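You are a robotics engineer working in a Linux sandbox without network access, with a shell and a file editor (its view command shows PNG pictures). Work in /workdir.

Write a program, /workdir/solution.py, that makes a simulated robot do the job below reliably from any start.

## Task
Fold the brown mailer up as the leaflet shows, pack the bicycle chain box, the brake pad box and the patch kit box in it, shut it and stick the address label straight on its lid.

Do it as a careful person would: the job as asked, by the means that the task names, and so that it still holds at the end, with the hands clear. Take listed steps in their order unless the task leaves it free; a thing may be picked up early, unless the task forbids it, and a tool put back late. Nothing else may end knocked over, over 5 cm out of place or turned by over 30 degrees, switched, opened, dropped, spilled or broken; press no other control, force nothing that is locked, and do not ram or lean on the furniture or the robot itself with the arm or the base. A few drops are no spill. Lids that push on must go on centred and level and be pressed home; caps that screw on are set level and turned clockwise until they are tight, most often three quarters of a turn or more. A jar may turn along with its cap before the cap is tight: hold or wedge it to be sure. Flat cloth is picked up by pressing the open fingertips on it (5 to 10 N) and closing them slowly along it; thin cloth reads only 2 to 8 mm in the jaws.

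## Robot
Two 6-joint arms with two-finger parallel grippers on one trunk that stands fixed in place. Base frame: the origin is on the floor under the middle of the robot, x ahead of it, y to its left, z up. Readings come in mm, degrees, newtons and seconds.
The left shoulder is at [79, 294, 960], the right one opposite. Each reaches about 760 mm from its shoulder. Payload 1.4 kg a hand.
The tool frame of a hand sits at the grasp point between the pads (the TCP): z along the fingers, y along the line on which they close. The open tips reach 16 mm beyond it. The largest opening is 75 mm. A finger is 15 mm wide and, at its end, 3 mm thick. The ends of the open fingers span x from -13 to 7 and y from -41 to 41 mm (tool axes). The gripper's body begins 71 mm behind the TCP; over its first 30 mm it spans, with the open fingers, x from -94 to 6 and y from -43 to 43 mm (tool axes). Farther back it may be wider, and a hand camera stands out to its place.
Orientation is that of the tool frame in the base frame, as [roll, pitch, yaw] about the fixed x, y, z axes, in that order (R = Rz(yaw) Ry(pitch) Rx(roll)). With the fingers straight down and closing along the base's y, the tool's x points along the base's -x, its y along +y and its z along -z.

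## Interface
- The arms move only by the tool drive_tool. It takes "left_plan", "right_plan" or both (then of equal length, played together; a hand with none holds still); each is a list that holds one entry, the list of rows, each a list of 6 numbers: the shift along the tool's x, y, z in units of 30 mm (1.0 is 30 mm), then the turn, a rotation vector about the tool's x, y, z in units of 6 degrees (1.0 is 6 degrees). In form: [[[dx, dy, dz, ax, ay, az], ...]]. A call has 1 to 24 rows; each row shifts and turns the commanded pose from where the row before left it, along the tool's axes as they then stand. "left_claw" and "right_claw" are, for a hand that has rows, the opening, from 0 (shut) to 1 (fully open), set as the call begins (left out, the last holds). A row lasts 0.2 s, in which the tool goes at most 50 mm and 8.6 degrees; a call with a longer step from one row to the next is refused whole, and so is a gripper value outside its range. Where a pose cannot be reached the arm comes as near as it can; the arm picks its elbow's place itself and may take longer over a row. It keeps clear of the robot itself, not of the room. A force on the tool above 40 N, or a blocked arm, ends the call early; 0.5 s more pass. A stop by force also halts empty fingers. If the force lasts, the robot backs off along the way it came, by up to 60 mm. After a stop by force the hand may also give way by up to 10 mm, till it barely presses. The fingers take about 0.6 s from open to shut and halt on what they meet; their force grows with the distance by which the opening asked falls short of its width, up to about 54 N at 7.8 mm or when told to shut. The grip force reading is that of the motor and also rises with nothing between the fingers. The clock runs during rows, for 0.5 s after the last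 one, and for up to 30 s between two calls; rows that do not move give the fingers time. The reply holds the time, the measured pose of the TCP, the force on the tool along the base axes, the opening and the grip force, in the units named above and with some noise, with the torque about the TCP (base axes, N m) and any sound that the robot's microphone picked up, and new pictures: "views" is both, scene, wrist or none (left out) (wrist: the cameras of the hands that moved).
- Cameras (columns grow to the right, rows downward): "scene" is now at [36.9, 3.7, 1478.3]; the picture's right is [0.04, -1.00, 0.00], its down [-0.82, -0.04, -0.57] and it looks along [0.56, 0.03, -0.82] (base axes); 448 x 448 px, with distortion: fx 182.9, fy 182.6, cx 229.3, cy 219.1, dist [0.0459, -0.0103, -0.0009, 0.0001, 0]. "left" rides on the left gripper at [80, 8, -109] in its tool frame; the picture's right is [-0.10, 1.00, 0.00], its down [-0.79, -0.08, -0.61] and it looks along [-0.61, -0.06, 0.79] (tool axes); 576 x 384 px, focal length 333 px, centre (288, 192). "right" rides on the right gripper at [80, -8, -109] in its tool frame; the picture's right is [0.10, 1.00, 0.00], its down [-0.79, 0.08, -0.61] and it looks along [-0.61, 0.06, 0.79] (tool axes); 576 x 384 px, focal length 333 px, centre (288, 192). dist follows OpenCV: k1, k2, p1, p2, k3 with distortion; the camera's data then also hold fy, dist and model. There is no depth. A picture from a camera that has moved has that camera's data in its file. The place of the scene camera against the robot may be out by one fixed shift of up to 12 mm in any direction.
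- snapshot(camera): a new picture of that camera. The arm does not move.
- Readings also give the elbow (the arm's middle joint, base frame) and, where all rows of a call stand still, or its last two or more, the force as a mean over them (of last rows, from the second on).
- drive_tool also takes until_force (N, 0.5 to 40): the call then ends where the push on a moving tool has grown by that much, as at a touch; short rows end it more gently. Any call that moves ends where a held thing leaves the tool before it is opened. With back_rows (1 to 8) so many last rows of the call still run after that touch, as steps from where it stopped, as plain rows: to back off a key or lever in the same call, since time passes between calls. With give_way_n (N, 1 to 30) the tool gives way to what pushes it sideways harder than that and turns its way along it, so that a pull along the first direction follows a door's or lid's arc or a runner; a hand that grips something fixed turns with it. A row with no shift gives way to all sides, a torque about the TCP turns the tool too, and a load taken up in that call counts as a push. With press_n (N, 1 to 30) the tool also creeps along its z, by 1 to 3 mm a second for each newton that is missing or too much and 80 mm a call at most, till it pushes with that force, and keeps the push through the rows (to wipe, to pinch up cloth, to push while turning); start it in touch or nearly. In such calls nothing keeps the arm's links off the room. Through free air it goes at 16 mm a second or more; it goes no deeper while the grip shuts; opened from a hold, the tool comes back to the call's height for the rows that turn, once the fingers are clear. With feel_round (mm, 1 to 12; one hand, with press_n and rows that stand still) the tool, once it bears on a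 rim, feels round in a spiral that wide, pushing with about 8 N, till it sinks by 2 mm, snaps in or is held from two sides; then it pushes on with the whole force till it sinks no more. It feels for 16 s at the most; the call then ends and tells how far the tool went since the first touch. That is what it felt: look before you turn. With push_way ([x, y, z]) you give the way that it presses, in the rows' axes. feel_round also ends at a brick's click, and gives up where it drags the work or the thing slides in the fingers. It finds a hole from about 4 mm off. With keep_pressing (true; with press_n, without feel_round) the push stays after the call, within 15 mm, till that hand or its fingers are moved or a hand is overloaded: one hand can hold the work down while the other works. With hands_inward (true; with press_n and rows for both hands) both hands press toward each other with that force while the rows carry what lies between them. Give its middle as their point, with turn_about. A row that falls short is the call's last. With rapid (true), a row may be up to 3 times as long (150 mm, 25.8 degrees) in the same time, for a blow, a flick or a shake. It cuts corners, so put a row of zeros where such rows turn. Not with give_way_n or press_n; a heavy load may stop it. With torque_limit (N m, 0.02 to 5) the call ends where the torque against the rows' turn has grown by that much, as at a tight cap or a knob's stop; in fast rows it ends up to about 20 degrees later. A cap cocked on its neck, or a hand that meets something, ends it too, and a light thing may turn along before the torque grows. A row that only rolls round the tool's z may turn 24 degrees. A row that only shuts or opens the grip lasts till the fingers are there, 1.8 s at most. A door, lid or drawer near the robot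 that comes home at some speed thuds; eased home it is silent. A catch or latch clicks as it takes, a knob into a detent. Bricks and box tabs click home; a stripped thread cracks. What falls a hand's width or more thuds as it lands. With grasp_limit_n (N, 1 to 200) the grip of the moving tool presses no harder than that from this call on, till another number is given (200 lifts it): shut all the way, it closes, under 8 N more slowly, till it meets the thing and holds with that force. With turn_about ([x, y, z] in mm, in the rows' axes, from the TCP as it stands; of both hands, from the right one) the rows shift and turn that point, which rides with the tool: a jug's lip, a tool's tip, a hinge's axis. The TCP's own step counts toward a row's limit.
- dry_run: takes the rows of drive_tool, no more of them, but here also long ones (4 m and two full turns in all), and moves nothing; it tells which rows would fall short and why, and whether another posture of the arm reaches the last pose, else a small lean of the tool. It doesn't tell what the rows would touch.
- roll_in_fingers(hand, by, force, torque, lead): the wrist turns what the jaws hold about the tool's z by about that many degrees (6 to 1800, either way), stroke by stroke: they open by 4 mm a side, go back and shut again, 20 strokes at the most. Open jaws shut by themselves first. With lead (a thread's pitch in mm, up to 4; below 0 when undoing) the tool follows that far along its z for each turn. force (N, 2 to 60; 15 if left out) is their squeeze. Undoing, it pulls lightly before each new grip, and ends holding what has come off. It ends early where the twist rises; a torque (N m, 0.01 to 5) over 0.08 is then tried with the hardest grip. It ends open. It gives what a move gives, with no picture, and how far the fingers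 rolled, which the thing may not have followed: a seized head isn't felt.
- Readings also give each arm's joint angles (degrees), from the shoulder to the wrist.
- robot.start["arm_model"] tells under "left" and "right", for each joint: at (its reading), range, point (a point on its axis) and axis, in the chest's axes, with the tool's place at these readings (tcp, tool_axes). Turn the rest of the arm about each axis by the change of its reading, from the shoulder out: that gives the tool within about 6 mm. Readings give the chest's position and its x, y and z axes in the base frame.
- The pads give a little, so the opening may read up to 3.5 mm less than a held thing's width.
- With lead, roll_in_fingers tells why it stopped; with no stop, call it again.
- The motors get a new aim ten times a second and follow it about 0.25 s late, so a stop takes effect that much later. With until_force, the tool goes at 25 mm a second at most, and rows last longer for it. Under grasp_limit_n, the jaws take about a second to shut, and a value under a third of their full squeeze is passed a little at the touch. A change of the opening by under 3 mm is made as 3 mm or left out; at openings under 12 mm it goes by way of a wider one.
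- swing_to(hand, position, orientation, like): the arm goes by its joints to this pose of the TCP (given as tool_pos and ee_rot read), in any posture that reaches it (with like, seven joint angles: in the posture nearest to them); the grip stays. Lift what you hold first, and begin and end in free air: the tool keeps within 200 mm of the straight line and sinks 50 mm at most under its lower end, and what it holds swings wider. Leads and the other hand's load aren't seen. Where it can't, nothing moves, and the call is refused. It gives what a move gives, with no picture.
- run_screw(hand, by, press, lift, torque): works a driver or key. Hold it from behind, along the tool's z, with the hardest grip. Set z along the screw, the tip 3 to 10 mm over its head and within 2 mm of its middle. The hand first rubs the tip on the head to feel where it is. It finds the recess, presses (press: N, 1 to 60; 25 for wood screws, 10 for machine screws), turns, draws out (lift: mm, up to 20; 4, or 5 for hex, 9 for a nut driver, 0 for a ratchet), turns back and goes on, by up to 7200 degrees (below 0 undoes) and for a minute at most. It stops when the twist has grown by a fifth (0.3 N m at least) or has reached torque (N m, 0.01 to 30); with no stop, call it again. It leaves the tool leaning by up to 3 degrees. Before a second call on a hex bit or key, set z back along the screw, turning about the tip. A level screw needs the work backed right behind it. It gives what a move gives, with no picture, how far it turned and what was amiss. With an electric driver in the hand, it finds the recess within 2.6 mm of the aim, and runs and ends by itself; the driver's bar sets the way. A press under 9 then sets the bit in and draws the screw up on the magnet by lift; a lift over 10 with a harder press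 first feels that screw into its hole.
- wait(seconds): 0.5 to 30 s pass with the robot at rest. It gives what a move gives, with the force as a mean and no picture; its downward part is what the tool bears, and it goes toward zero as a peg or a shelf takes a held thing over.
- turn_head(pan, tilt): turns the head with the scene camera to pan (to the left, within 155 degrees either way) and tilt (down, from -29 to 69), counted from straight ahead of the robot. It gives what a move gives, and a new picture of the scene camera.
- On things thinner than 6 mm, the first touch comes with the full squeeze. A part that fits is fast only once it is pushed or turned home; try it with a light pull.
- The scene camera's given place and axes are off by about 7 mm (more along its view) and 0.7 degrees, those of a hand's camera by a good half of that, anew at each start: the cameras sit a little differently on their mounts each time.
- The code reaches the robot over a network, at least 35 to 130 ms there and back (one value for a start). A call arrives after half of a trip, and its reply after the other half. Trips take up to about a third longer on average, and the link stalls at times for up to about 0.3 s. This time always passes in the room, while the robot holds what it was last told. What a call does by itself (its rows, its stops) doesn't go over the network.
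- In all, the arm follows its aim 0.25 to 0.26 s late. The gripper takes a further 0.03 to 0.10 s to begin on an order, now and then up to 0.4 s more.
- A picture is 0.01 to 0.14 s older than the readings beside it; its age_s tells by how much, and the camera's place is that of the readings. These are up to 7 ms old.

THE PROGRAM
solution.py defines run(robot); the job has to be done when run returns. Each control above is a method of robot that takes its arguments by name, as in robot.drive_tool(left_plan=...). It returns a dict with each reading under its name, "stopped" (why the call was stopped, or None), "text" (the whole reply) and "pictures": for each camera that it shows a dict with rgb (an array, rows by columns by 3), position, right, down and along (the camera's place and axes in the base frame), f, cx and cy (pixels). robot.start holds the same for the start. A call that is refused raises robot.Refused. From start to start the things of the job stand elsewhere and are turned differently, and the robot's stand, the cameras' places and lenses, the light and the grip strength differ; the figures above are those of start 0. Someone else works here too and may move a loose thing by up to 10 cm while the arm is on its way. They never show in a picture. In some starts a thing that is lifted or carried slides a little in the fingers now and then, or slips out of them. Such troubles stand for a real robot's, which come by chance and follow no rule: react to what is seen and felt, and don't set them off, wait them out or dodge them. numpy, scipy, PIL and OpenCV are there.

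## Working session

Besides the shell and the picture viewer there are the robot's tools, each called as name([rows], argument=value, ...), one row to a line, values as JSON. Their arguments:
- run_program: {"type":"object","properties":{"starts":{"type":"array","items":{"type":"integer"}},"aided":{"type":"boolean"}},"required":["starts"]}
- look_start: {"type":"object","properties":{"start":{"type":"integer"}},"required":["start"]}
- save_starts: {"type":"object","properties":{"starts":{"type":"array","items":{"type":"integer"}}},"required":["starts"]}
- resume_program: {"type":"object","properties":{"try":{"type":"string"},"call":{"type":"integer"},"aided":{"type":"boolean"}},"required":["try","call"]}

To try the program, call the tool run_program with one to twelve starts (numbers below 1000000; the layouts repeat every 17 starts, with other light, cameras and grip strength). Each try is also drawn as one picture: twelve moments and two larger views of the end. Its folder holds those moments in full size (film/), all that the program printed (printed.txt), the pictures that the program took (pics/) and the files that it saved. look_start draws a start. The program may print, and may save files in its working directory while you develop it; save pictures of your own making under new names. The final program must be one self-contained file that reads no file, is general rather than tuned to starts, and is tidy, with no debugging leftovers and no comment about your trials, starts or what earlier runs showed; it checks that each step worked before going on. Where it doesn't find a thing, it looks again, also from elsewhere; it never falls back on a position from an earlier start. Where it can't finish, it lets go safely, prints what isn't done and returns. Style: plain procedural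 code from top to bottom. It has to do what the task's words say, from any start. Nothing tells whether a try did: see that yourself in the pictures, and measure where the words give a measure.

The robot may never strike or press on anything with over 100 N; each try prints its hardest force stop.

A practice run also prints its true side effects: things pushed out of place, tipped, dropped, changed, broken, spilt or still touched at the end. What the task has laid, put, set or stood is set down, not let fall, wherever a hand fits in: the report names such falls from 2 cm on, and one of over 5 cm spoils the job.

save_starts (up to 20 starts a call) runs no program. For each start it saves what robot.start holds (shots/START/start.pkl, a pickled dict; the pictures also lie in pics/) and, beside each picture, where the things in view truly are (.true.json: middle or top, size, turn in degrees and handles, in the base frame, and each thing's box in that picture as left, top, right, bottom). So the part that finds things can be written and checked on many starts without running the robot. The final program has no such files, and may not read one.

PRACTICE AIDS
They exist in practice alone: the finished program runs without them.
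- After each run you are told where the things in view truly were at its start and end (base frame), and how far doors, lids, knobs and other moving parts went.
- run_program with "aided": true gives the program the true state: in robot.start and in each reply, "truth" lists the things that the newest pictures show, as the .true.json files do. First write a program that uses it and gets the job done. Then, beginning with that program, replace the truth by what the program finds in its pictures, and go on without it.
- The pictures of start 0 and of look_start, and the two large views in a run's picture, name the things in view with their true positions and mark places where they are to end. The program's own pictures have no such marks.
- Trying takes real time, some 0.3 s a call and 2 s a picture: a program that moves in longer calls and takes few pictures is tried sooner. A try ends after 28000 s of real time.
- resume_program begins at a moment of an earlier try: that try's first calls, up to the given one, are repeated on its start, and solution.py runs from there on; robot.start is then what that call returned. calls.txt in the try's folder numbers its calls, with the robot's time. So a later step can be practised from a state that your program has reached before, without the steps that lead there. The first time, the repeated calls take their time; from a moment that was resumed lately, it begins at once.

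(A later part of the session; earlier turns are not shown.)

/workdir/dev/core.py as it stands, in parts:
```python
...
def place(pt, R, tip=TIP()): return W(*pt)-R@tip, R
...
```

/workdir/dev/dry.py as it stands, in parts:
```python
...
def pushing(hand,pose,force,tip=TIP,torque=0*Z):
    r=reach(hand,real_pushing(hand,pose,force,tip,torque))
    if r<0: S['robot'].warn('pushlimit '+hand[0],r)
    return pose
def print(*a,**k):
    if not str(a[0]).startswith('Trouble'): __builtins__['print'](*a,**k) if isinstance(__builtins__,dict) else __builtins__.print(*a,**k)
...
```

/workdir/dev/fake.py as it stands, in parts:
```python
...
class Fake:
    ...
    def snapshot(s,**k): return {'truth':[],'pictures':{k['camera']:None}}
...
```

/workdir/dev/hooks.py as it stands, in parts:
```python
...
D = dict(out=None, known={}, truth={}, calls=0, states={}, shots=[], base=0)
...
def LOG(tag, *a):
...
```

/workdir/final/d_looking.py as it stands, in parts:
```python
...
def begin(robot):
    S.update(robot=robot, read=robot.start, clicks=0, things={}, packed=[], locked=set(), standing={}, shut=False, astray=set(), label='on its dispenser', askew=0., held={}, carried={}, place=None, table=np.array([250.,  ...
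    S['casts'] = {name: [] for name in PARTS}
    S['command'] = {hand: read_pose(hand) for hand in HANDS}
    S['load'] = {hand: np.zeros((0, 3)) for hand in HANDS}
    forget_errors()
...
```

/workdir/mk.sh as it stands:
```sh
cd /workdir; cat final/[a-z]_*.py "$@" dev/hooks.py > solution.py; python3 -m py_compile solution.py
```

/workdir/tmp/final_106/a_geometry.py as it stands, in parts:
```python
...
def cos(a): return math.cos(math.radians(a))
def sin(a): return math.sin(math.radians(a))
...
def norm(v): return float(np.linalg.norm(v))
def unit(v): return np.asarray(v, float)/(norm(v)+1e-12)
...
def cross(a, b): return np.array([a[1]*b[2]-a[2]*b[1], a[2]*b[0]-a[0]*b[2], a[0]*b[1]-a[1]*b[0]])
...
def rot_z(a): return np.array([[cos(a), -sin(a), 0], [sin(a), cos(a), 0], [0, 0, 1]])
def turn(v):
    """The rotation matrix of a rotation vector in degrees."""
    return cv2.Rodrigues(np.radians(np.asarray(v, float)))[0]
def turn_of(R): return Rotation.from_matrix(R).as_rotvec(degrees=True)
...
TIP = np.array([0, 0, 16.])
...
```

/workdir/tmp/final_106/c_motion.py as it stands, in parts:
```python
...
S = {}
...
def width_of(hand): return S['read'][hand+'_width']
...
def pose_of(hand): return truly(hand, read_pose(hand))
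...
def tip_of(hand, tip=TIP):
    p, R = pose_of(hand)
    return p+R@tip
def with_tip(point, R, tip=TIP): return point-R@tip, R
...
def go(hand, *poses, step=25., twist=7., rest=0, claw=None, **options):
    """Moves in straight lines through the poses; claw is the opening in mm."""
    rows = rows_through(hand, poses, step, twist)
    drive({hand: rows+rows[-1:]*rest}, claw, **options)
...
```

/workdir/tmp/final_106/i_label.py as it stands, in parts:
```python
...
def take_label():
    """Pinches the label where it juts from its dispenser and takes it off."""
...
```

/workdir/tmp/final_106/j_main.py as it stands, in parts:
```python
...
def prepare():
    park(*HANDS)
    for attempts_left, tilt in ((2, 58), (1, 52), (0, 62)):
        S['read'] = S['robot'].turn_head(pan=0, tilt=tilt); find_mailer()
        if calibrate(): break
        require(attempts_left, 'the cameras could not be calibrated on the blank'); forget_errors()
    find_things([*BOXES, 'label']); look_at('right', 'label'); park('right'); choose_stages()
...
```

```bash
cd /workdir; for r in 718 722 723 730 716 721; do echo == $r; grep -h -E "look at|rock|@pinched" runs/107_start$r/out.txt | tail -n +2 | tr -s ' ' | sed -E 's/\[ /[/g' | cut -d' ' -f2- | cut -c1-130; done
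```

```text
== 718
look at label [577.7 -227.8 68.5] 0.81 err [-1.3 0.2 0.5]
@pinched r [199. 123. 78.] [0. 1. 0.] w0 B[1 -1 0] t0
rock 10 tip [-1 1 1] turn [1 8 1] F [1 -2 4] M [1 21 -8] w2.2 g11 feeder 0 label 0
rock -10 tip [-2 -1 2] turn [0 -8 0] F [-2 1 0] M [9 -21 7] w2.4 g11 feeder 0 label 0
rock 14 tip [-1 1 2] turn [0 12 1] F [3 -3 0] M [3 37 1] w3.1 g16 feeder 0 label 0
rock -14 tip [-2 -1 2] turn [0 -12 0] F [-2 3 0] M [7 -34 0] w3.1 g15 feeder 0 label 0
rock 18 tip [-2 1 2] turn [0 15 1] F [2 -2 0] M [5 43 -4] w3.7 g20 feeder 0 label 0
rock -18 tip [-2 -1 2] turn [0 -15 0] F [-1 2 0] M [7 -34 8] w3.7 g19 feeder 0 label 0
rock 21 tip [-4 1 2] turn [0 17 2] F [2 -3 1] M [-4 70 -15] w3.6 g52 feeder 0 label 0
rock -21 tip [-3 -1 3] turn [1 -15 -2] F [-4 5 0] M [16 -95 6] w2.6 g52 feeder 1 label 1
rock 24 tip [-10 9 29] turn [5 26 1] F [0 0 1] M [-1 1 -1] w0.3 g53 feeder 0 label 33
rock 0 tip [-6 12 36] turn [5 3 -2] F [-1 1 0] M [-1 -4 -2] w0.3 g53 feeder 0 label 10
== 722
look at label [557.3 -144. 87. ] 0.89 err [4.3 -2. 0. ]
@pinched r [211. 229. 77.] [0. 1. -1.] w0 B[-7 0 0] t0
rock 10 tip [-1 1 1] turn [0 8 0] F [1 -2 4] M [4 20 -16] w2.4 g11 feeder 0 label 0
rock -10 tip [-2 -1 2] turn [0 -8 0] F [-1 2 3] M [4 -27 -3] w2.4 g11 feeder 0 label 0
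rock 14 tip [-1 0 2] turn [0 11 1] F [2 -2 3] M [5 35 1] w3.1 g15 feeder 0 label 0
rock -14 tip [-2 -1 2] turn [0 -12 0] F [-1 3 2] M [5 -31 1] w3.1 g15 feeder 0 label 0
rock 18 tip [-2 0 2] turn [0 15 1] F [3 -3 5] M [9 47 0] w3.7 g19 feeder 0 label 0
rock -18 tip [-3 -2 2] turn [0 -15 0] F [-2 5 2] M [10 -35 -3] w3.7 g18 feeder 0 label 0
rock 21 tip [-3 0 2] turn [0 17 2] F [1 -2 5] M [3 77 -19] w3.5 g52 feeder 0 label 0
rock -21 tip [-3 -2 2] turn [1 -15 -2] F [-1 5 2] M [10 -86 12] w2.9 g52 feeder 0 label 0
rock 24 tip [-9 13 33] turn [6 26 1] F [0 0 -1] M [6 1 6] w0.2 g52 feeder 0 label 30
rock 0 tip [-5 13 39] turn [7 3 -1] F [-1 1 0] M [-1 -6 -3] w0.2 g52 feeder 0 label 19
== 723
look at label [537.4 -161.4 55.7] 0.89 err [1.4 -5.4 -0.3]
@pinched r [270. 157. 78.] [0. -0. -0.] w0 B[-4 2 0] t0
rock 10 tip [2 0 3] turn [0 5 2] F [4 0 4] M [5 85 18] w0.3 g55 feeder 2 label 2
rock -10 tip [-3 -1 4] turn [0 -6 -1] F [-6 3 2] M [10 -74 7] w0.3 g56 feeder 3 label 3
rock 14 tip [6 0 5] turn [1 8 1] F [3 0 2] M [0 93 14] w0.3 g55 feeder 4 label 5
rock -14 tip [-6 -1 7] turn [0 -8 -1] F [-5 4 2] M [10 -75 7] w0.3 g56 feeder 5 label 5
rock 18 tip [9 -1 6] turn [1 10 2] F [3 1 1] M [4 107 11] w0.3 g56 feeder 6 label 6
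rock -18 tip [-9 -2 9] turn [1 -11 -1] F [-5 3 2] M [10 -82 10] w0.3 g56 feeder 8 label 8
rock 21 tip [11 -2 7] turn [2 11 2] F [1 2 0] M [-4 116 1] w0.6 g56 feeder 7 label 7
rock -21 tip [-14 -4 10] turn [1 -13 -1] F [-3 2 3] M [3 -82 18] w0.3 g56 feeder 9 label 9
rock 24 tip [11 -6 8] turn [2 13 2] F [1 2 -1] M [1 123 -2] w0.6 g55 feeder 8 label 8
rock -24 tip [-20 -8 12] turn [2 -15 -1] F [-3 4 2] M [5 -86 23] w0.3 g56 feeder 12 label 12
rock 26 tip [-11 1 22] turn [3 28 0] F [0 0 1] M [-2 0 1] w0.3 g56 feeder 0 label 28
rock 0 tip [-4 7 32] turn [4 2 -1] F [0 0 -2] M [2 2 -1] w0.3 g55 feeder 0 label 12
== 730
look at label [537.4 -159.3 69.7] 0.87 err [0.4 -2.3 0.7]
@pinched r [231. 46. 77.] [-0. -1. -0.] w0 B[-4 0 1] t0
rock 10 tip [0 1 1] turn [0 8 1] F [3 -2 4] M [4 27 -2] w2.7 g11 feeder 0 label 0
rock -10 tip [-1 0 1] turn [0 -8 0] F [-2 0 3] M [14 -24 4] w2.7 g11 feeder 0 label 0
rock 14 tip [-1 1 2] turn [0 11 1] F [2 -1 4] M [4 38 -5] w3.5 g16 feeder 0 label 0
rock -14 tip [-1 -1 2] turn [0 -11 -1] F [-2 2 4] M [4 -37 -1] w3.5 g16 feeder 0 label 0
rock 18 tip [-1 0 2] turn [0 12 3] F [4 -2 4] M [-4 89 -42] w2.4 g52 feeder 0 label 0
rock -18 tip [-10 -1 9] turn [2 -10 -2] F [-3 4 3] M [8 -87 8] w0.3 g52 feeder 7 label 7
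rock 21 tip [-7 10 27] turn [4 23 0] F [2 0 1] M [3 6 -4] w0.3 g53 feeder 0 label 22
rock 0 tip [-4 9 32] turn [5 3 -2] F [-1 1 0] M [2 -3 -1] w0.3 g52 feeder 0 label 4
== 716
look at label [589.1 -322.9 99.7] 0.94 err [-9.9 -8.9 -0.3]
@pinched r [294. 141. 76.] [-1. 1. -1.] w0 B[7 3 1] t0
rock 10 tip [1 1 2] turn [0 8 1] F [1 0 4] M [-3 38 -7] w2.6 g14 feeder 0 label 0
rock -10 tip [0 1 2] turn [0 -8 -1] F [1 2 2] M [11 -37 8] w2.6 g15 feeder 0 label 0
rock 14 tip [0 2 3] turn [0 11 1] F [1 0 4] M [2 54 -2] w3.3 g20 feeder 0 label 0
rock -14 tip [0 1 2] turn [0 -11 -1] F [0 2 1] M [11 -48 15] w3.3 g20 feeder 0 label 0
rock 18 tip [0 9 19] turn [4 15 2] F [0 1 2] M [8 3 0] w0.4 g58 feeder 0 label 18
rock 0 tip [7 22 54] turn [9 -3 0] F [0 -1 0] M [0 -4 0] w0.4 g58 feeder 0 label 17
== 721
look at label [440. -316.3 87.9] 0.56 err [-1. -3.3 -0.1]
look at label [440.3 -316.8 87.6] 0.80 err [-0.7 -3.8 -0.4]
@pinched r [206. -174. 78.] [1. -0. -2.] w1 B[0 1 1] t0
rock 10 tip [-1 2 1] turn [0 8 1] F [1 0 4] M [6 22 -13] w2.1 g13 feeder 0 label 0
rock -10 tip [-1 0 2] turn [1 -8 -1] F [-1 1 3] M [6 -31 9] w2.3 g12 feeder 0 label 0
rock 14 tip [-1 2 1] turn [0 12 2] F [1 -2 5] M [6 43 -10] w3.0 g17 feeder 0 label 0
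rock -14 tip [-1 0 2] turn [1 -12 -1] F [-1 1 3] M [10 -46 9] w3.0 g17 feeder 0 label 0
rock 18 tip [-2 2 1] turn [0 15 2] F [1 -3 8] M [3 43 -23] w3.8 g22 feeder 0 label 0
rock -18 tip [0 -1 2] turn [1 -15 -2] F [-1 2 2] M [6 -48 22] w3.8 g22 feeder 0 label 0
rock 21 tip [-3 4 4] turn [1 16 4] F [1 3 2] M [8 100 -52] w1.3 g58 feeder 4 label 4
rock -21 tip [0 12 22] turn [5 -21 -2] F [0 0 -1] M [0 -1 -1] w0.2 g59 feeder 0 label 30
rock 0 tip [0 23 32] turn [8 -1 -1] F [1 -1 1] M [1 4 1] w0.2 g59 feeder 0 label 34
```

```bash
cd /workdir; cat > dev/x1.py <<'E'
DEPTH = 16
def at_label(place, height, pitch, ahead=0.):
    flat = rot_z(place[2]); fingers = flat@[0, cos(pitch), -sin(pitch)]; R = np.array([flat[:, 0], cross(fingers, flat[:, 0]), fingers]).T
    return with_tip(np.array([place[0], place[1], height])+(ahead-DEPTH)*flat[:, 1], R)
real_grip = grip
def grip(hand, claw, rows=2, **o): real_grip(hand, claw, rows, **({'grasp_limit_n': 200} if o else {}))
def rock_loose(hand):
    tip = tip_of(hand); R = pose_of(hand)[1]; ahead = unit(cross(Z, R[:, 0])); side = cross(ahead, Z); F = np.array([side, ahead, Z])
    def follows(twist, up):
        aim = pushing(hand, with_tip(tip, turn(4*twist*ahead)@R), up*(Z-.35*ahead)-2.5*twist*side, TIP, twist*ahead); go(hand, aim, step=8, twist=4, rest=2)
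        asked = aim[0]+aim[1]@TIP-tip; come = (tip_of(hand)-tip)@unit(asked); r = S['read']; S['robot'].snapshot(camera=hand); T = D['truth']
        print(D['calls'], 'rock', twist, up, 'ask', (F@asked).round().astype(int), 'tip', (F@(tip_of(hand)-tip)).round().astype(int), 'turn', (F@turn_of(pose_of(hand)[1]@R.T)).round().astype(int), 'F', (-F@r[hand+'_wrist_force']).round().astype(int), 'M', (-100*F@r[hand+'_ft_torque']).round().astype(int), 'w%.1f g%d' % (width_of(hand), r[hand+'_gripper_force']), 'fd', T.get('label feeder', {}).get('tilt'), 'lb', T['address label'].get('tilt'), file=D['out'], flush=True)
        return come > max(13, .55*norm(asked))
    for twist, up in ((.4, 3), (.6, 4), (.75, 5), (.9, 5.5), (1.05, 6), (1.2, 6.5), (1.35, 7)):
        for s in (1, -1):
            if follows(s*twist, up) and follows(0, 4): return True
    go(hand, with_tip(tip, R), step=5, twist=4, rest=2)
    return False
def main(robot):
    begin(robot); prepare(); take_label(); S['robot'].snapshot(camera='right'); LOG('label at', D['truth']['address label']['centre'])
E
sh mk.sh dev/x1.py
```

```text
(no output)
```

run_program(starts=[722,723,730,621,721], aided=true)

```text
start 722: the program ran to its end; ended at 141 s after 100 calls; force stops 0; side effects: post label is still touched; picture: runs/108_start722/film.png
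truly, at the start (base frame, mm): brown mailer middle [466.0, 161.0, 751.0], turned -124.0 degrees; bicycle chain box middle [405.0, 350.0, 760.0], turned 107.0 degrees; brown mailer inside top [469.0, 158.0, 753.0], turned -124.0 degrees; brake pad box middle [566.0, 394.0, 759.0], turned 160.0 degrees; patch kit box middle [435.0, -244.0, 760.0], turned 12.0 degrees; address label middle [553.0, -142.0, 826.0], turned -93.0 degrees; brown mailer right inner wall middle [367.0, 14.0, 751.0], turned to -0.0 degrees (shut 90.0, open 0.0); brown mailer right wall top middle [384.0, 39.0, 751.0], turned to -0.0 degrees (shut 90.0, open 0.0); brown mailer right outer wall middle [401.0, 65.0, 751.0], turned to -0.0 degrees (shut 90.0, open 0.0); brown mailer right front ear middle [344.0, 115.0, 751.0], turned to -0.0 degrees (shut 90.0, open 0.0); paint shaker start button middle [433.0, 670.0, 910.0], slid to -0.0 (shut 0.0, open 3.0); brown mailer right back ear middle [469.0, 31.0, 751.0], turned to 0.0 degrees (shut 90.0, open 0.0); brown mailer right lid wing middle [537.0, -5.0, 751.0], turned to 0.0 degrees (shut 90.0, open 0.0); brown mailer front wall middle [403.0, 203.0, 751.0], turned to 0.0 degrees (shut 90.0, open 0.0); shaker hood middle [511.0, 740.0, 1065.0], turned to -0.0 degrees (shut 0.0, open 100.0); brown mailer back wall middle [529.0, 118.0, 751.0], turned to -0.0 degrees (shut 90.0, open 0.0)
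truly, at the end (base frame, mm): brown mailer middle [466.0, 161.0, 751.0], turned -124.0 degrees; bicycle chain box middle [405.0, 350.0, 760.0], turned 107.0 degrees; brown mailer inside top [469.0, 158.0, 753.0], turned -124.0 degrees; brake pad box middle [566.0, 394.0, 759.0], turned 160.0 degrees; patch kit box middle [435.0, -244.0, 760.0], turned 12.0 degrees; address label middle [224.0, -301.0, 926.0], turned -150.0 degrees; brown mailer front wall middle [403.0, 203.0, 751.0], turned to 0.0 degrees (shut 90.0, open 0.0); brown mailer right front ear middle [344.0, 115.0, 751.0], turned to -0.0 degrees (shut 90.0, open 0.0); brown mailer left front ear middle [463.0, 291.0, 751.0], turned to -0.0 degrees (shut 90.0, open 0.0); brown mailer right outer wall middle [401.0, 65.0, 751.0], turned to -0.0 degrees (shut 90.0, open 0.0); brown mailer right wall top middle [384.0, 39.0, 751.0], turned to -0.0 degrees (shut 90.0, open 0.0); brown mailer left outer wall middle [531.0, 257.0, 751.0], turned to -0.0 degrees (shut 90.0, open 0.0); brown mailer right inner wall middle [367.0, 14.0, 751.0], turned to -0.0 degrees (shut 90.0, open 0.0); brown mailer left wall top middle [548.0, 282.0, 751.0], turned to -0.0 degrees (shut 90.0, open 0.0); brown mailer left inner wall middle [565.0, 307.0, 751.0], turned to -0.0 degrees (shut 90.0, open 0.0); brown mailer back wall middle [529.0, 118.0, 751.0], turned to -0.0 degrees (shut 90.0, open 0.0)
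truly, parts that move: brown mailer right inner wall turns from 90 (shut) to 0 (open) degrees: -0 at the start, -0 to -0 on the way, -0 at the end; brown mailer right wall top turns from 90 (shut) to 0 (open) degrees: -0 at the start, -0 to -0 on the way, -0 at the end; brown mailer right outer wall turns from 90 (shut) to 0 (open) degrees: -0 at the start, -0 to -0 on the way, -0 at the end; brown mailer right front ear turns from 90 (shut) to 0 (open) degrees: -0 at the start, -0 to -0 on the way, -0 at the end; paint shaker start button slides from 0 (shut) to 3 (open) mm: -0 at the start, -0 to -0 on the way, -0 at the end; brown mailer right back ear turns from 90 (shut) to 0 (open) degrees: 0 at the start, 0 to 0 on the way, 0 at the end; brown mailer right lid wing turns from 90 (shut) to 0 (open) degrees: 0 at the start, 0 to 0 on the way, 0 at the end; brown mailer front wall turns from 90 (shut) to 0 (open) degrees: 0 at the start, 0 to 0 on the way, 0 at the end

start 723: the program ran to its end; ended at 139 s after 97 calls; force stops 0; side effects: post label is still touched; picture: runs/108_start723/film.png
truly, at the start (base frame, mm): brown mailer middle [490.0, 159.0, 751.0], turned -114.0 degrees; bicycle chain box middle [536.0, 423.0, 760.0], turned 92.0 degrees; brown mailer inside top [494.0, 157.0, 753.0], turned -114.0 degrees; brake pad box middle [377.0, 361.0, 759.0], turned -174.0 degrees; patch kit box middle [438.0, -170.0, 760.0], turned -178.0 degrees; address label middle [536.0, -156.0, 826.0], turned -124.0 degrees; brown mailer front wall middle [421.0, 190.0, 751.0], turned to 0.0 degrees (shut 90.0, open 0.0); brown mailer right inner wall middle [418.0, -3.0, 751.0], turned to -0.0 degrees (shut 90.0, open 0.0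); brown mailer right front ear middle [378.0, 93.0, 751.0], turned to -0.0 degrees (shut 90.0, open 0.0); brown mailer left front ear middle [465.0, 286.0, 751.0], turned to -0.0 degrees (shut 90.0, open 0.0); brown mailer right wall top middle [430.0, 25.0, 751.0], turned to -0.0 degrees (shut 90.0, open 0.0); brown mailer right outer wall middle [443.0, 53.0, 751.0], turned to -0.0 degrees (shut 90.0, open 0.0); brown mailer left outer wall middle [538.0, 264.0, 751.0], turned to -0.0 degrees (shut 90.0, open 0.0); brown mailer left wall top middle [550.0, 293.0, 751.0], turned to -0.0 degrees (shut 90.0, open 0.0); brown mailer right back ear middle [515.0, 31.0, 751.0], turned to 0.0 degrees (shut 90.0, open 0.0); brown mailer left inner wall middle [563.0, 320.0, 751.0], turned to -0.0 degrees (shut 90.0, open 0.0)
truly, at the end (base frame, mm): brown mailer middle [490.0, 159.0, 751.0], turned -114.0 degrees; bicycle chain box middle [536.0, 423.0, 760.0], turned 92.0 degrees; brown mailer inside top [494.0, 157.0, 753.0], turned -114.0 degrees; brake pad box middle [377.0, 361.0, 759.0], turned -174.0 degrees; patch kit box middle [438.0, -170.0, 760.0], turned -178.0 degrees; address label middle [235.0, -305.0, 929.0], turned -149.0 degrees; brown mailer front wall middle [421.0, 190.0, 751.0], turned to 0.0 degrees (shut 90.0, open 0.0); brown mailer left front ear middle [465.0, 286.0, 751.0], turned to -0.0 degrees (shut 90.0, open 0.0); brown mailer right front ear middle [378.0, 93.0, 751.0], turned to -0.0 degrees (shut 90.0, open 0.0); brown mailer left outer wall middle [538.0, 264.0, 751.0], turned to -0.0 degrees (shut 90.0, open 0.0); brown mailer left wall top middle [550.0, 293.0, 751.0], turned to -0.0 degrees (shut 90.0, open 0.0); brown mailer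 right outer wall middle [443.0, 53.0, 751.0], turned to -0.0 degrees (shut 90.0, open 0.0); brown mailer left inner wall middle [563.0, 320.0, 751.0], turned to -0.0 degrees (shut 90.0, open 0.0); brown mailer right wall top middle [430.0, 25.0, 751.0], turned to -0.0 degrees (shut 90.0, open 0.0); label feeder middle [579.0, -186.0, 787.0], turned -124.0 degrees; brown mailer right inner wall middle [418.0, -3.0, 751.0], turned to -0.0 degrees (shut 90.0, open 0.0)
truly, parts that move: brown mailer front wall turns from 90 (shut) to 0 (open) degrees: 0 at the start, 0 to 0 on the way, 0 at the end; brown mailer right inner wall turns from 90 (shut) to 0 (open) degrees: -0 at the start, -0 to -0 on the way, -0 at the end; brown mailer right front ear turns from 90 (shut) to 0 (open) degrees: -0 at the start, -0 to -0 on the way, -0 at the end; brown mailer left front ear turns from 90 (shut) to 0 (open) degrees: -0 at the start, -0 to -0 on the way, -0 at the end; brown mailer right wall top turns from 90 (shut) to 0 (open) degrees: -0 at the start, -0 to -0 on the way, -0 at the end; brown mailer right outer wall turns from 90 (shut) to 0 (open) degrees: -0 at the start, -0 to -0 on the way, -0 at the end; brown mailer left outer wall turns from 90 (shut) to 0 (open) degrees: -0 at the start, -0 to -0 on the way, -0 at the end; brown mailer left wall top turns from 90 (shut) to 0 (open) degrees: -0 at the start, -0 to -0 on the way, -0 at the end

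start 730: the program ran to its end; ended at 136 s after 92 calls; force stops 0; side effects: post label is still touched; picture: runs/108_start730/film.png
truly, at the start (base frame, mm): brown mailer middle [437.0, 65.0, 751.0], turned -80.0 degrees; bicycle chain box middle [420.0, 349.0, 760.0], turned 0.0 degrees; brown mailer inside top [441.0, 66.0, 753.0], turned -80.0 degrees; brake pad box middle [551.0, 368.0, 759.0], turned -85.0 degrees; patch kit box middle [367.0, -165.0, 760.0], turned -62.0 degrees; address label middle [537.0, -157.0, 826.0], turned -111.0 degrees; brown mailer left front ear middle [345.0, 157.0, 751.0], turned to -0.0 degrees (shut 90.0, open 0.0); brown mailer left wall top middle [412.0, 210.0, 751.0], turned to -0.0 degrees (shut 90.0, open 0.0); brown mailer left outer wall middle [418.0, 179.0, 751.0], turned to -0.0 degrees (shut 90.0, open 0.0); brown mailer left inner wall middle [407.0, 239.0, 751.0], turned to -0.0 degrees (shut 90.0, open 0.0); brown mailer front wall middle [362.0, 52.0, 751.0], turned to 0.0 degrees (shut 90.0, open 0.0); brown mailer left back ear middle [493.0, 182.0, 751.0], turned to 0.0 degrees (shut 90.0, open 0.0); brown mailer back wall middle [512.0, 78.0, 751.0], turned to -0.0 degrees (shut 90.0, open 0.0); brown mailer left lid wing middle [570.0, 186.0, 751.0], turned to 0.0 degrees (shut 90.0, open 0.0); brown mailer right front ear middle [380.0, -52.0, 751.0], turned to -0.0 degrees (shut 90.0, open 0.0); brown mailer lid middle [586.0, 90.0, 751.0], turned to -0.0 degrees (shut 90.0, open 0.0)
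truly, at the end (base frame, mm): brown mailer middle [437.0, 65.0, 751.0], turned -80.0 degrees; bicycle chain box middle [420.0, 349.0, 760.0], turned 0.0 degrees; brown mailer inside top [441.0, 66.0, 753.0], turned -80.0 degrees; brake pad box middle [551.0, 368.0, 759.0], turned -85.0 degrees; patch kit box middle [367.0, -165.0, 760.0], turned -62.0 degrees; address label middle [232.0, -302.0, 929.0], turned -150.0 degrees; brown mailer left front ear middle [345.0, 157.0, 751.0], turned to -0.0 degrees (shut 90.0, open 0.0); brown mailer left inner wall middle [407.0, 239.0, 751.0], turned to -0.0 degrees (shut 90.0, open 0.0); brown mailer left wall top middle [412.0, 210.0, 751.0], turned to -0.0 degrees (shut 90.0, open 0.0); brown mailer left outer wall middle [418.0, 179.0, 751.0], turned to -0.0 degrees (shut 90.0, open 0.0); brown mailer front wall middle [362.0, 52.0, 751.0], turned to 0.0 degrees (shut 90.0, open 0.0); brown mailer left back ear middle [493.0, 182.0, 751.0], turned to 0.0 degrees (shut 90.0, open 0.0); brown mailer right front ear middle [380.0, -52.0, 751.0], turned to -0.0 degrees (shut 90.0, open 0.0); brown mailer right inner wall middle [466.0, -109.0, 751.0], turned to -0.0 degrees (shut 90.0, open 0.0); brown mailer right wall top middle [461.0, -80.0, 751.0], turned to -0.0 degrees (shut 90.0, open 0.0); brown mailer right outer wall middle [456.0, -49.0, 751.0], turned to -0.0 degrees (shut 90.0, open 0.0)
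truly, parts that move: brown mailer left front ear turns from 90 (shut) to 0 (open) degrees: -0 at the start, -0 to -0 on the way, -0 at the end; brown mailer left wall top turns from 90 (shut) to 0 (open) degrees: -0 at the start, -0 to -0 on the way, -0 at the end; brown mailer left outer wall turns from 90 (shut) to 0 (open) degrees: -0 at the start, -0 to -0 on the way, -0 at the end; brown mailer left inner wall turns from 90 (shut) to 0 (open) degrees: -0 at the start, -0 to -0 on the way, -0 at the end; brown mailer front wall turns from 90 (shut) to 0 (open) degrees: 0 at the start, 0 to 0 on the way, 0 at the end; brown mailer left back ear turns from 90 (shut) to 0 (open) degrees: 0 at the start, 0 to 0 on the way, 0 at the end; brown mailer back wall turns from 90 (shut) to 0 (open) degrees: -0 at the start, -0 to -0 on the way, -0 at the end; brown mailer left lid wing turns from 90 (shut) to 0 (open) degrees: 0 at the start, 0 to 0 on the way, 0 at the end

start 621: the program ran to its end; ended at 144 s after 102 calls; force stops 0; side effects: post label is still touched; picture: runs/108_start621/film.png
truly, at the start (base frame, mm): brown mailer middle [490.0, 159.0, 751.0], turned -114.0 degrees; bicycle chain box middle [536.0, 423.0, 760.0], turned 92.0 degrees; brown mailer inside top [494.0, 157.0, 753.0], turned -114.0 degrees; brake pad box middle [377.0, 361.0, 759.0], turned -174.0 degrees; patch kit box middle [438.0, -170.0, 760.0], turned -178.0 degrees; address label middle [536.0, -156.0, 826.0], turned -124.0 degrees; brown mailer right inner wall middle [418.0, -3.0, 751.0], turned to -0.0 degrees (shut 90.0, open 0.0); brown mailer right front ear middle [378.0, 93.0, 751.0], turned to -0.0 degrees (shut 90.0, open 0.0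); brown mailer right wall top middle [430.0, 25.0, 751.0], turned to -0.0 degrees (shut 90.0, open 0.0); brown mailer right outer wall middle [443.0, 53.0, 751.0], turned to -0.0 degrees (shut 90.0, open 0.0); brown mailer front wall middle [421.0, 190.0, 751.0], turned to 0.0 degrees (shut 90.0, open 0.0); brown mailer left front ear middle [465.0, 286.0, 751.0], turned to -0.0 degrees (shut 90.0, open 0.0); brown mailer right back ear middle [515.0, 31.0, 751.0], turned to 0.0 degrees (shut 90.0, open 0.0); brown mailer left outer wall middle [538.0, 264.0, 751.0], turned to -0.0 degrees (shut 90.0, open 0.0); brown mailer left wall top middle [550.0, 293.0, 751.0], turned to -0.0 degrees (shut 90.0, open 0.0); brown mailer right lid wing middle [589.0, 8.0, 751.0], turned to 0.0 degrees (shut 90.0, open 0.0)
truly, at the end (base frame, mm): brown mailer middle [490.0, 159.0, 751.0], turned -114.0 degrees; bicycle chain box middle [536.0, 423.0, 760.0], turned 92.0 degrees; brown mailer inside top [494.0, 157.0, 753.0], turned -114.0 degrees; brake pad box middle [377.0, 361.0, 759.0], turned -174.0 degrees; patch kit box middle [438.0, -170.0, 760.0], turned -178.0 degrees; address label middle [231.0, -306.0, 928.0], turned -150.0 degrees; brown mailer front wall middle [421.0, 190.0, 751.0], turned to 0.0 degrees (shut 90.0, open 0.0); brown mailer left front ear middle [465.0, 286.0, 751.0], turned to -0.0 degrees (shut 90.0, open 0.0); brown mailer right front ear middle [378.0, 93.0, 751.0], turned to -0.0 degrees (shut 90.0, open 0.0); brown mailer left outer wall middle [538.0, 264.0, 751.0], turned to -0.0 degrees (shut 90.0, open 0.0); brown mailer left wall top middle [550.0, 293.0, 751.0], turned to -0.0 degrees (shut 90.0, open 0.0); brown mailer right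 outer wall middle [443.0, 53.0, 751.0], turned to -0.0 degrees (shut 90.0, open 0.0); brown mailer left inner wall middle [563.0, 320.0, 751.0], turned to -0.0 degrees (shut 90.0, open 0.0); brown mailer right wall top middle [430.0, 25.0, 751.0], turned to -0.0 degrees (shut 90.0, open 0.0); brown mailer right inner wall middle [418.0, -3.0, 751.0], turned to -0.0 degrees (shut 90.0, open 0.0); label feeder middle [582.0, -189.0, 787.0], turned -123.0 degrees
truly, parts that move: brown mailer right inner wall turns from 90 (shut) to 0 (open) degrees: -0 at the start, -0 to -0 on the way, -0 at the end; brown mailer right front ear turns from 90 (shut) to 0 (open) degrees: -0 at the start, -0 to -0 on the way, -0 at the end; brown mailer right wall top turns from 90 (shut) to 0 (open) degrees: -0 at the start, -0 to -0 on the way, -0 at the end; brown mailer right outer wall turns from 90 (shut) to 0 (open) degrees: -0 at the start, -0 to -0 on the way, -0 at the end; brown mailer front wall turns from 90 (shut) to 0 (open) degrees: 0 at the start, 0 to 0 on the way, 0 at the end; brown mailer left front ear turns from 90 (shut) to 0 (open) degrees: -0 at the start, -0 to -0 on the way, -0 at the end; brown mailer right back ear turns from 90 (shut) to 0 (open) degrees: 0 at the start, 0 to 0 on the way, 0 at the end; brown mailer left outer wall turns from 90 (shut) to 0 (open) degrees: -0 at the start, -0 to -0 on the way, -0 at the end

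start 721: the program ran to its end; ended at 129 s after 93 calls; force stops 0; side effects: post label is still touched; picture: runs/108_start721/film.png
truly, at the start (base frame, mm): brown mailer middle [444.0, -48.0, 751.0], turned -53.0 degrees; bicycle chain box middle [360.0, 280.0, 760.0], turned -56.0 degrees; brown mailer inside top [447.0, -46.0, 753.0], turned -53.0 degrees; brake pad box middle [469.0, 208.0, 759.0], turned -97.0 degrees; patch kit box middle [326.0, -269.0, 760.0], turned -115.0 degrees; address label middle [441.0, -313.0, 826.0], turned -92.0 degrees; brown mailer front wall middle [383.0, -94.0, 751.0], turned to 0.0 degrees (shut 90.0, open 0.0); brown mailer right front ear middle [447.0, -178.0, 751.0], turned to -0.0 degrees (shut 90.0, open 0.0); brown mailer left inner wall middle [338.0, 93.0, 751.0], turned to -0.0 degrees (shut 90.0, open 0.0); brown mailer left wall top middle [356.0, 69.0, 751.0], turned to -0.0 degrees (shut 90.0, open 0.0); brown mailer left outer wall middle [375.0, 45.0, 751.0], turned to -0.0 degrees (shut 90.0, open 0.0); label feeder middle [494.0, -315.0, 787.0], turned -92.0 degrees; brown mailer right outer wall middle [513.0, -141.0, 751.0], turned to -0.0 degrees (shut 90.0, open 0.0); brown mailer left front ear middle [320.0, -8.0, 751.0], turned to -0.0 degrees (shut 90.0, open 0.0); brown mailer left back ear middle [441.0, 82.0, 751.0], turned to 0.0 degrees (shut 90.0, open 0.0); brown mailer right wall top middle [532.0, -166.0, 751.0], turned to -0.0 degrees (shut 90.0, open 0.0)
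truly, at the end (base frame, mm): brown mailer middle [444.0, -48.0, 751.0], turned -53.0 degrees; bicycle chain box middle [360.0, 280.0, 760.0], turned -56.0 degrees; brown mailer inside top [447.0, -46.0, 753.0], turned -53.0 degrees; brake pad box middle [469.0, 208.0, 759.0], turned -97.0 degrees; patch kit box middle [326.0, -269.0, 760.0], turned -115.0 degrees; address label middle [230.0, -298.0, 926.0], turned -149.0 degrees; brown mailer left inner wall middle [338.0, 93.0, 751.0], turned to -0.0 degrees (shut 90.0, open 0.0); label feeder middle [491.0, -315.0, 787.0], turned -92.0 degrees; brown mailer right front ear middle [447.0, -178.0, 751.0], turned to -0.0 degrees (shut 90.0, open 0.0); brown mailer front wall middle [383.0, -94.0, 751.0], turned to 0.0 degrees (shut 90.0, open 0.0); brown mailer left wall top middle [356.0, 69.0, 751.0], turned to -0.0 degrees (shut 90.0, open 0.0); brown mailer left outer wall middle [375.0, 45.0, 751.0], turned to -0.0 degrees (shut 90.0, open 0.0); brown mailer left back ear middle [441.0, 82.0, 751.0], turned to 0.0 degrees (shut 90.0, open 0.0); brown mailer left front ear middle [320.0, -8.0, 751.0], turned to -0.0 degrees (shut 90.0, open 0.0); brown mailer right outer wall middle [513.0, -141.0, 751.0], turned to -0.0 degrees (shut 90.0, open 0.0); brown mailer right wall top middle [532.0, -166.0, 751.0], turned to -0.0 degrees (shut 90.0, open 0.0)
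truly, parts that move: brown mailer front wall turns from 90 (shut) to 0 (open) degrees: 0 at the start, 0 to 0 on the way, 0 at the end; brown mailer right front ear turns from 90 (shut) to 0 (open) degrees: -0 at the start, -0 to -0 on the way, -0 at the end; brown mailer left inner wall turns from 90 (shut) to 0 (open) degrees: -0 at the start, -0 to -0 on the way, -0 at the end; brown mailer left wall top turns from 90 (shut) to 0 (open) degrees: -0 at the start, -0 to -0 on the way, -0 at the end; brown mailer left outer wall turns from 90 (shut) to 0 (open) degrees: -0 at the start, -0 to -0 on the way, -0 at the end; brown mailer right outer wall turns from 90 (shut) to 0 (open) degrees: -0 at the start, -0 to -0 on the way, -0 at the end; brown mailer left front ear turns from 90 (shut) to 0 (open) degrees: -0 at the start, -0 to -0 on the way, -0 at the end; brown mailer left back ear turns from 90 (shut) to 0 (open) degrees: 0 at the start, 0 to 0 on the way, 0 at the end
```

```bash
cd /workdir; for r in 722 723 730 621 721; do echo == $r; grep -h -E "rock|@pinched|label at" runs/108_start$r/out.txt | tr -s ' ' | sed -E 's/\[ /[/g' | cut -d' ' -f2- | cut -c1-150; done
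```

```text
== 722
@pinched r [214. 230. 77.] [-2. 1. -1.] w0 B[-7 -1 0] t0
rock 0.4 3 ask [-19 11 28] tip [-3 0 1] turn [0 1 0] F [1 -2 4] M [6 67 38] w0.2 g52 fd 0 lb 0
rock -0.4 3 ask [10 5 18] tip [0 0 1] turn [0 -1 0] F [0 0 2] M [6 -66 -33] w0.2 g51 fd 0 lb 0
rock 0.6 4 ask [-26 14 38] tip [-3 0 1] turn [0 2 0] F [0 -3 4] M [5 67 2] w0.2 g51 fd 0 lb 0
rock -0.6 4 ask [16 5 21] tip [1 0 1] turn [0 -2 0] F [0 -1 4] M [9 -67 -1] w0.2 g52 fd 0 lb 0
rock 0.75 5 ask [-31 17 47] tip [-4 0 2] turn [0 2 0] F [0 -2 5] M [9 102 27] w0.2 g52 fd 0 lb 0
rock -0.75 5 ask [19 5 26] tip [1 0 2] turn [0 -2 0] F [0 -2 6] M [8 -70 20] w0.2 g52 fd 0 lb 0
rock 0.9 5.5 ask [-36 19 53] tip [-4 0 2] turn [0 3 1] F [-1 -3 7] M [3 107 15] w0.4 g52 fd 0 lb 0
rock -0.9 5.5 ask [23 4 26] tip [1 0 2] turn [0 -3 0] F [3 -3 6] M [10 -78 31] w0.4 g52 fd 0 lb 0
rock 1.05 6 ask [-41 20 59] tip [-4 -1 2] turn [0 4 1] F [-2 1 6] M [4 111 4] w0.7 g52 fd 0 lb 0
rock -1.05 6 ask [28 3 27] tip [3 -1 2] turn [-1 -4 0] F [1 -2 5] M [15 -110 -10] w0.7 g52 fd 0 lb 0
rock 1.2 6.5 ask [-46 22 65] tip [-41 19 56] turn [10 18 3] F [3 -3 3] M [8 9 5] w0.2 g52 fd 0 lb 19
rock 0 4 ask [-5 10 29] tip [-6 9 30] turn [5 2 -1] F [-1 1 0] M [5 -5 2] w0.2 g51 fd 0 lb 13
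label at [224.0 -301.0 926.0] 
== 723
@pinched r [269. 155. 79.] [3. -1. -0.] w0 B[-4 2 0] t0
rock 0.4 3 ask [-19 1 23] tip [-2 -2 1] turn [0 1 0] F [0 -1 4] M [2 52 23] w0.3 g55 fd 0 lb 0
rock -0.4 3 ask [10 1 16] tip [-1 -2 1] turn [0 -1 0] F [-2 -1 2] M [8 -61 -21] w0.3 g56 fd 0 lb 0
rock 0.6 4 ask [-26 1 30] tip [-2 -2 2] turn [0 2 0] F [1 -2 4] M [8 60 -11] w0.3 g56 fd 0 lb 0
rock -0.6 4 ask [16 1 20] tip [0 -2 1] turn [-1 -2 0] F [-1 1 2] M [18 -64 32] w0.3 g56 fd 0 lb 0
rock 0.75 5 ask [-32 2 37] tip [-3 -2 2] turn [0 3 0] F [-1 -2 5] M [5 87 7] w0.3 g55 fd 0 lb 0
rock -0.75 5 ask [19 1 24] tip [0 -2 1] turn [-1 -3 0] F [1 0 4] M [19 -77 22] w0.3 g56 fd 0 lb 0
rock 0.9 5.5 ask [-38 2 42] tip [-3 -2 2] turn [0 4 0] F [-3 -3 6] M [2 89 -24] w0.6 g56 fd 0 lb 0
rock -0.9 5.5 ask [23 1 27] tip [0 -2 2] turn [-1 -3 0] F [1 0 5] M [17 -82 41] w0.6 g56 fd 0 lb 0
rock 1.05 6 ask [-43 2 47] tip [-3 -2 2] turn [0 4 0] F [-1 -4 5] M [6 112 -9] w0.6 g56 fd 0 lb 0
rock -1.05 6 ask [27 1 29] tip [1 -1 2] turn [-1 -4 0] F [1 -2 6] M [19 -98 31] w0.6 g56 fd 0 lb 0
rock 1.2 6.5 ask [-49 2 52] tip [-4 -3 2] turn [0 5 0] F [-1 -2 6] M [7 119 -14] w0.6 g56 fd 0 lb 0
rock -1.2 6.5 ask [30 1 32] tip [26 1 27] turn [4 -19 0] F [0 1 0] M [4 -11 0] w0.3 g56 fd 0 lb 19
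rock 0 4 ask [-6 1 24] tip [-5 2 22] turn [3 1 -1] F [2 0 2] M [-1 0 -1] w0.3 g56 fd 0 lb 5
label at [235.0 -305.0 929.0] 
== 730
@pinched r [231. 46. 77.] [1. 0. -1.] w0 B[-3 -1 1] t0
rock 0.4 3 ask [-20 6 24] tip [-2 -1 2] turn [0 1 0] F [2 -1 4] M [3 66 39] w0.3 g53 fd 0 lb 0
rock -0.4 3 ask [11 1 13] tip [0 0 1] turn [0 -1 0] F [-1 1 3] M [4 -70 -31] w0.3 g52 fd 0 lb 0
rock 0.6 4 ask [-29 8 32] tip [-3 -1 2] turn [0 2 0] F [-1 -1 4] M [0 62 -1] w0.3 g52 fd 0 lb 0
rock -0.6 4 ask [17 1 16] tip [1 -1 1] turn [-1 -2 0] F [0 -1 3] M [13 -76 -3] w0.3 g53 fd 0 lb 0
rock 0.75 5 ask [-35 9 40] tip [-3 -1 2] turn [0 3 0] F [0 -2 6] M [6 95 30] w0.3 g53 fd 0 lb 0
rock -0.75 5 ask [21 1 20] tip [1 -1 1] turn [-1 -2 0] F [0 -1 5] M [18 -77 11] w0.3 g53 fd 0 lb 0
rock 0.9 5.5 ask [-41 10 46] tip [-3 -1 3] turn [1 3 0] F [0 -2 6] M [7 107 28] w0.3 g53 fd 0 lb 0
rock -0.9 5.5 ask [26 0 21] tip [2 0 0] turn [-1 -3 0] F [1 -1 6] M [14 -81 34] w0.3 g53 fd 0 lb 0
rock 1.05 6 ask [-46 11 52] tip [-2 -1 3] turn [0 3 0] F [-1 -2 5] M [4 120 8] w0.5 g53 fd 0 lb 0
rock -1.05 6 ask [30 -1 23] tip [26 -1 19] turn [2 -15 -3] F [0 0 0] M [2 -9 -1] w0.3 g53 fd 0 lb 18
rock 0 4 ask [-6 5 24] tip [-4 6 23] turn [4 1 -1] F [0 0 1] M [-6 4 2] w0.3 g53 fd 0 lb 11
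label at [232.0 -302.0 929.0] 
== 621
@pinched r [267. 156. 79.] [3. -0. -0.] w0 B[-7 2 0] t0
rock 0.4 3 ask [-19 1 23] tip [-2 -2 1] turn [0 2 0] F [-1 -2 5] M [-3 22 -44] w0.3 g56 fd 0 lb 0
rock -0.4 3 ask [10 1 16] tip [-1 -2 1] turn [0 -1 0] F [0 -1 3] M [3 -54 -16] w0.3 g55 fd 0 lb 0
rock 0.6 4 ask [-27 1 30] tip [-3 -2 2] turn [0 2 0] F [2 -1 4] M [4 62 -15] w0.3 g56 fd 0 lb 0
rock -0.6 4 ask [16 1 20] tip [0 -1 2] turn [-1 -2 0] F [3 -2 6] M [12 -58 14] w0.3 g56 fd 0 lb 0
rock 0.75 5 ask [-32 2 37] tip [-3 -2 2] turn [0 3 0] F [0 -1 4] M [3 61 -36] w0.3 g56 fd 0 lb 0
rock -0.75 5 ask [19 1 25] tip [0 -2 2] turn [-1 -2 0] F [0 0 4] M [21 -68 23] w0.3 g56 fd 0 lb 0
rock 0.9 5.5 ask [-38 2 42] tip [-3 -2 2] turn [1 4 0] F [-3 -1 6] M [7 76 -30] w0.7 g56 fd 0 lb 0
rock -0.9 5.5 ask [23 1 27] tip [1 -3 2] turn [-1 -3 0] F [0 -2 6] M [14 -74 37] w0.3 g55 fd 0 lb 0
rock 1.05 6 ask [-43 2 47] tip [-3 -2 2] turn [0 4 0] F [-2 -1 6] M [7 89 -30] w0.7 g56 fd 0 lb 0
rock -1.05 6 ask [27 1 29] tip [1 -2 2] turn [-1 -4 0] F [1 -2 5] M [19 -93 31] w0.7 g55 fd 0 lb 0
rock 1.2 6.5 ask [-49 2 53] tip [-4 -3 3] turn [0 5 0] F [-2 -2 6] M [7 104 -33] w1.0 g56 fd 0 lb 0
rock -1.2 6.5 ask [30 1 32] tip [3 0 3] turn [-1 -5 0] F [6 -1 7] M [26 -118 2] w0.7 g56 fd 0 lb 0
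rock 1.35 7 ask [-54 2 58] tip [-5 -1 3] turn [0 7 0] F [-3 -2 8] M [10 121 -13] w1.3 g55 fd 0 lb 0
rock -1.35 7 ask [33 1 35] tip [30 2 27] turn [3 -22 0] F [1 0 1] M [6 -10 -2] w0.3 g55 fd 0 lb 22
rock 0 4 ask [-6 1 25] tip [-4 1 21] turn [3 1 -1] F [1 0 1] M [1 0 -3] w0.3 g55 fd 0 lb 10
label at [231.0 -306.0 928.0] 
== 721
@pinched r [204. -174. 79.] [3. 3. -5.] w0 B[0 0 1] t0
rock 0.4 3 ask [-11 14 17] tip [-2 1 1] turn [0 1 0] F [0 -2 4] M [4 64 21] w0.2 g59 fd 0 lb 0
rock -0.4 3 ask [12 8 18] tip [0 0 1] turn [0 -1 0] F [1 -1 2] M [8 -37 8] w0.2 g59 fd 0 lb 0
rock 0.6 4 ask [-16 18 23] tip [-2 1 1] turn [0 2 0] F [-1 -1 4] M [4 60 0] w0.2 g58 fd 0 lb 0
rock -0.6 4 ask [17 9 22] tip [0 0 1] turn [0 -2 0] F [-1 -1 3] M [9 -79 -10] w0.2 g58 fd 0 lb 0
rock 0.75 5 ask [-20 22 28] tip [-2 1 1] turn [0 2 0] F [-1 0 3] M [6 62 -22] w0.2 g58 fd 0 lb 0
rock -0.75 5 ask [21 10 27] tip [1 -1 2] turn [0 -2 0] F [0 -4 7] M [8 -85 1] w0.2 g58 fd 0 lb 0
rock 0.9 5.5 ask [-23 24 30] tip [-3 0 1] turn [0 3 1] F [-3 2 2] M [1 63 -53] w0.4 g58 fd 0 lb 0
rock -0.9 5.5 ask [25 10 29] tip [1 -2 2] turn [0 -3 -1] F [3 -1 5] M [5 -78 42] w0.4 g58 fd 0 lb 0
rock 1.05 6 ask [-27 25 33] tip [-22 16 21] turn [5 10 3] F [-1 -1 3] M [0 6 0] w0.2 g58 fd 0 lb 30
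rock 0 4 ask [2 15 23] tip [1 16 24] turn [5 0 -1] F [-1 0 -1] M [0 -4 -4] w0.2 g58 fd 0 lb 31
label at [230.0 -298.0 926.0] 
```

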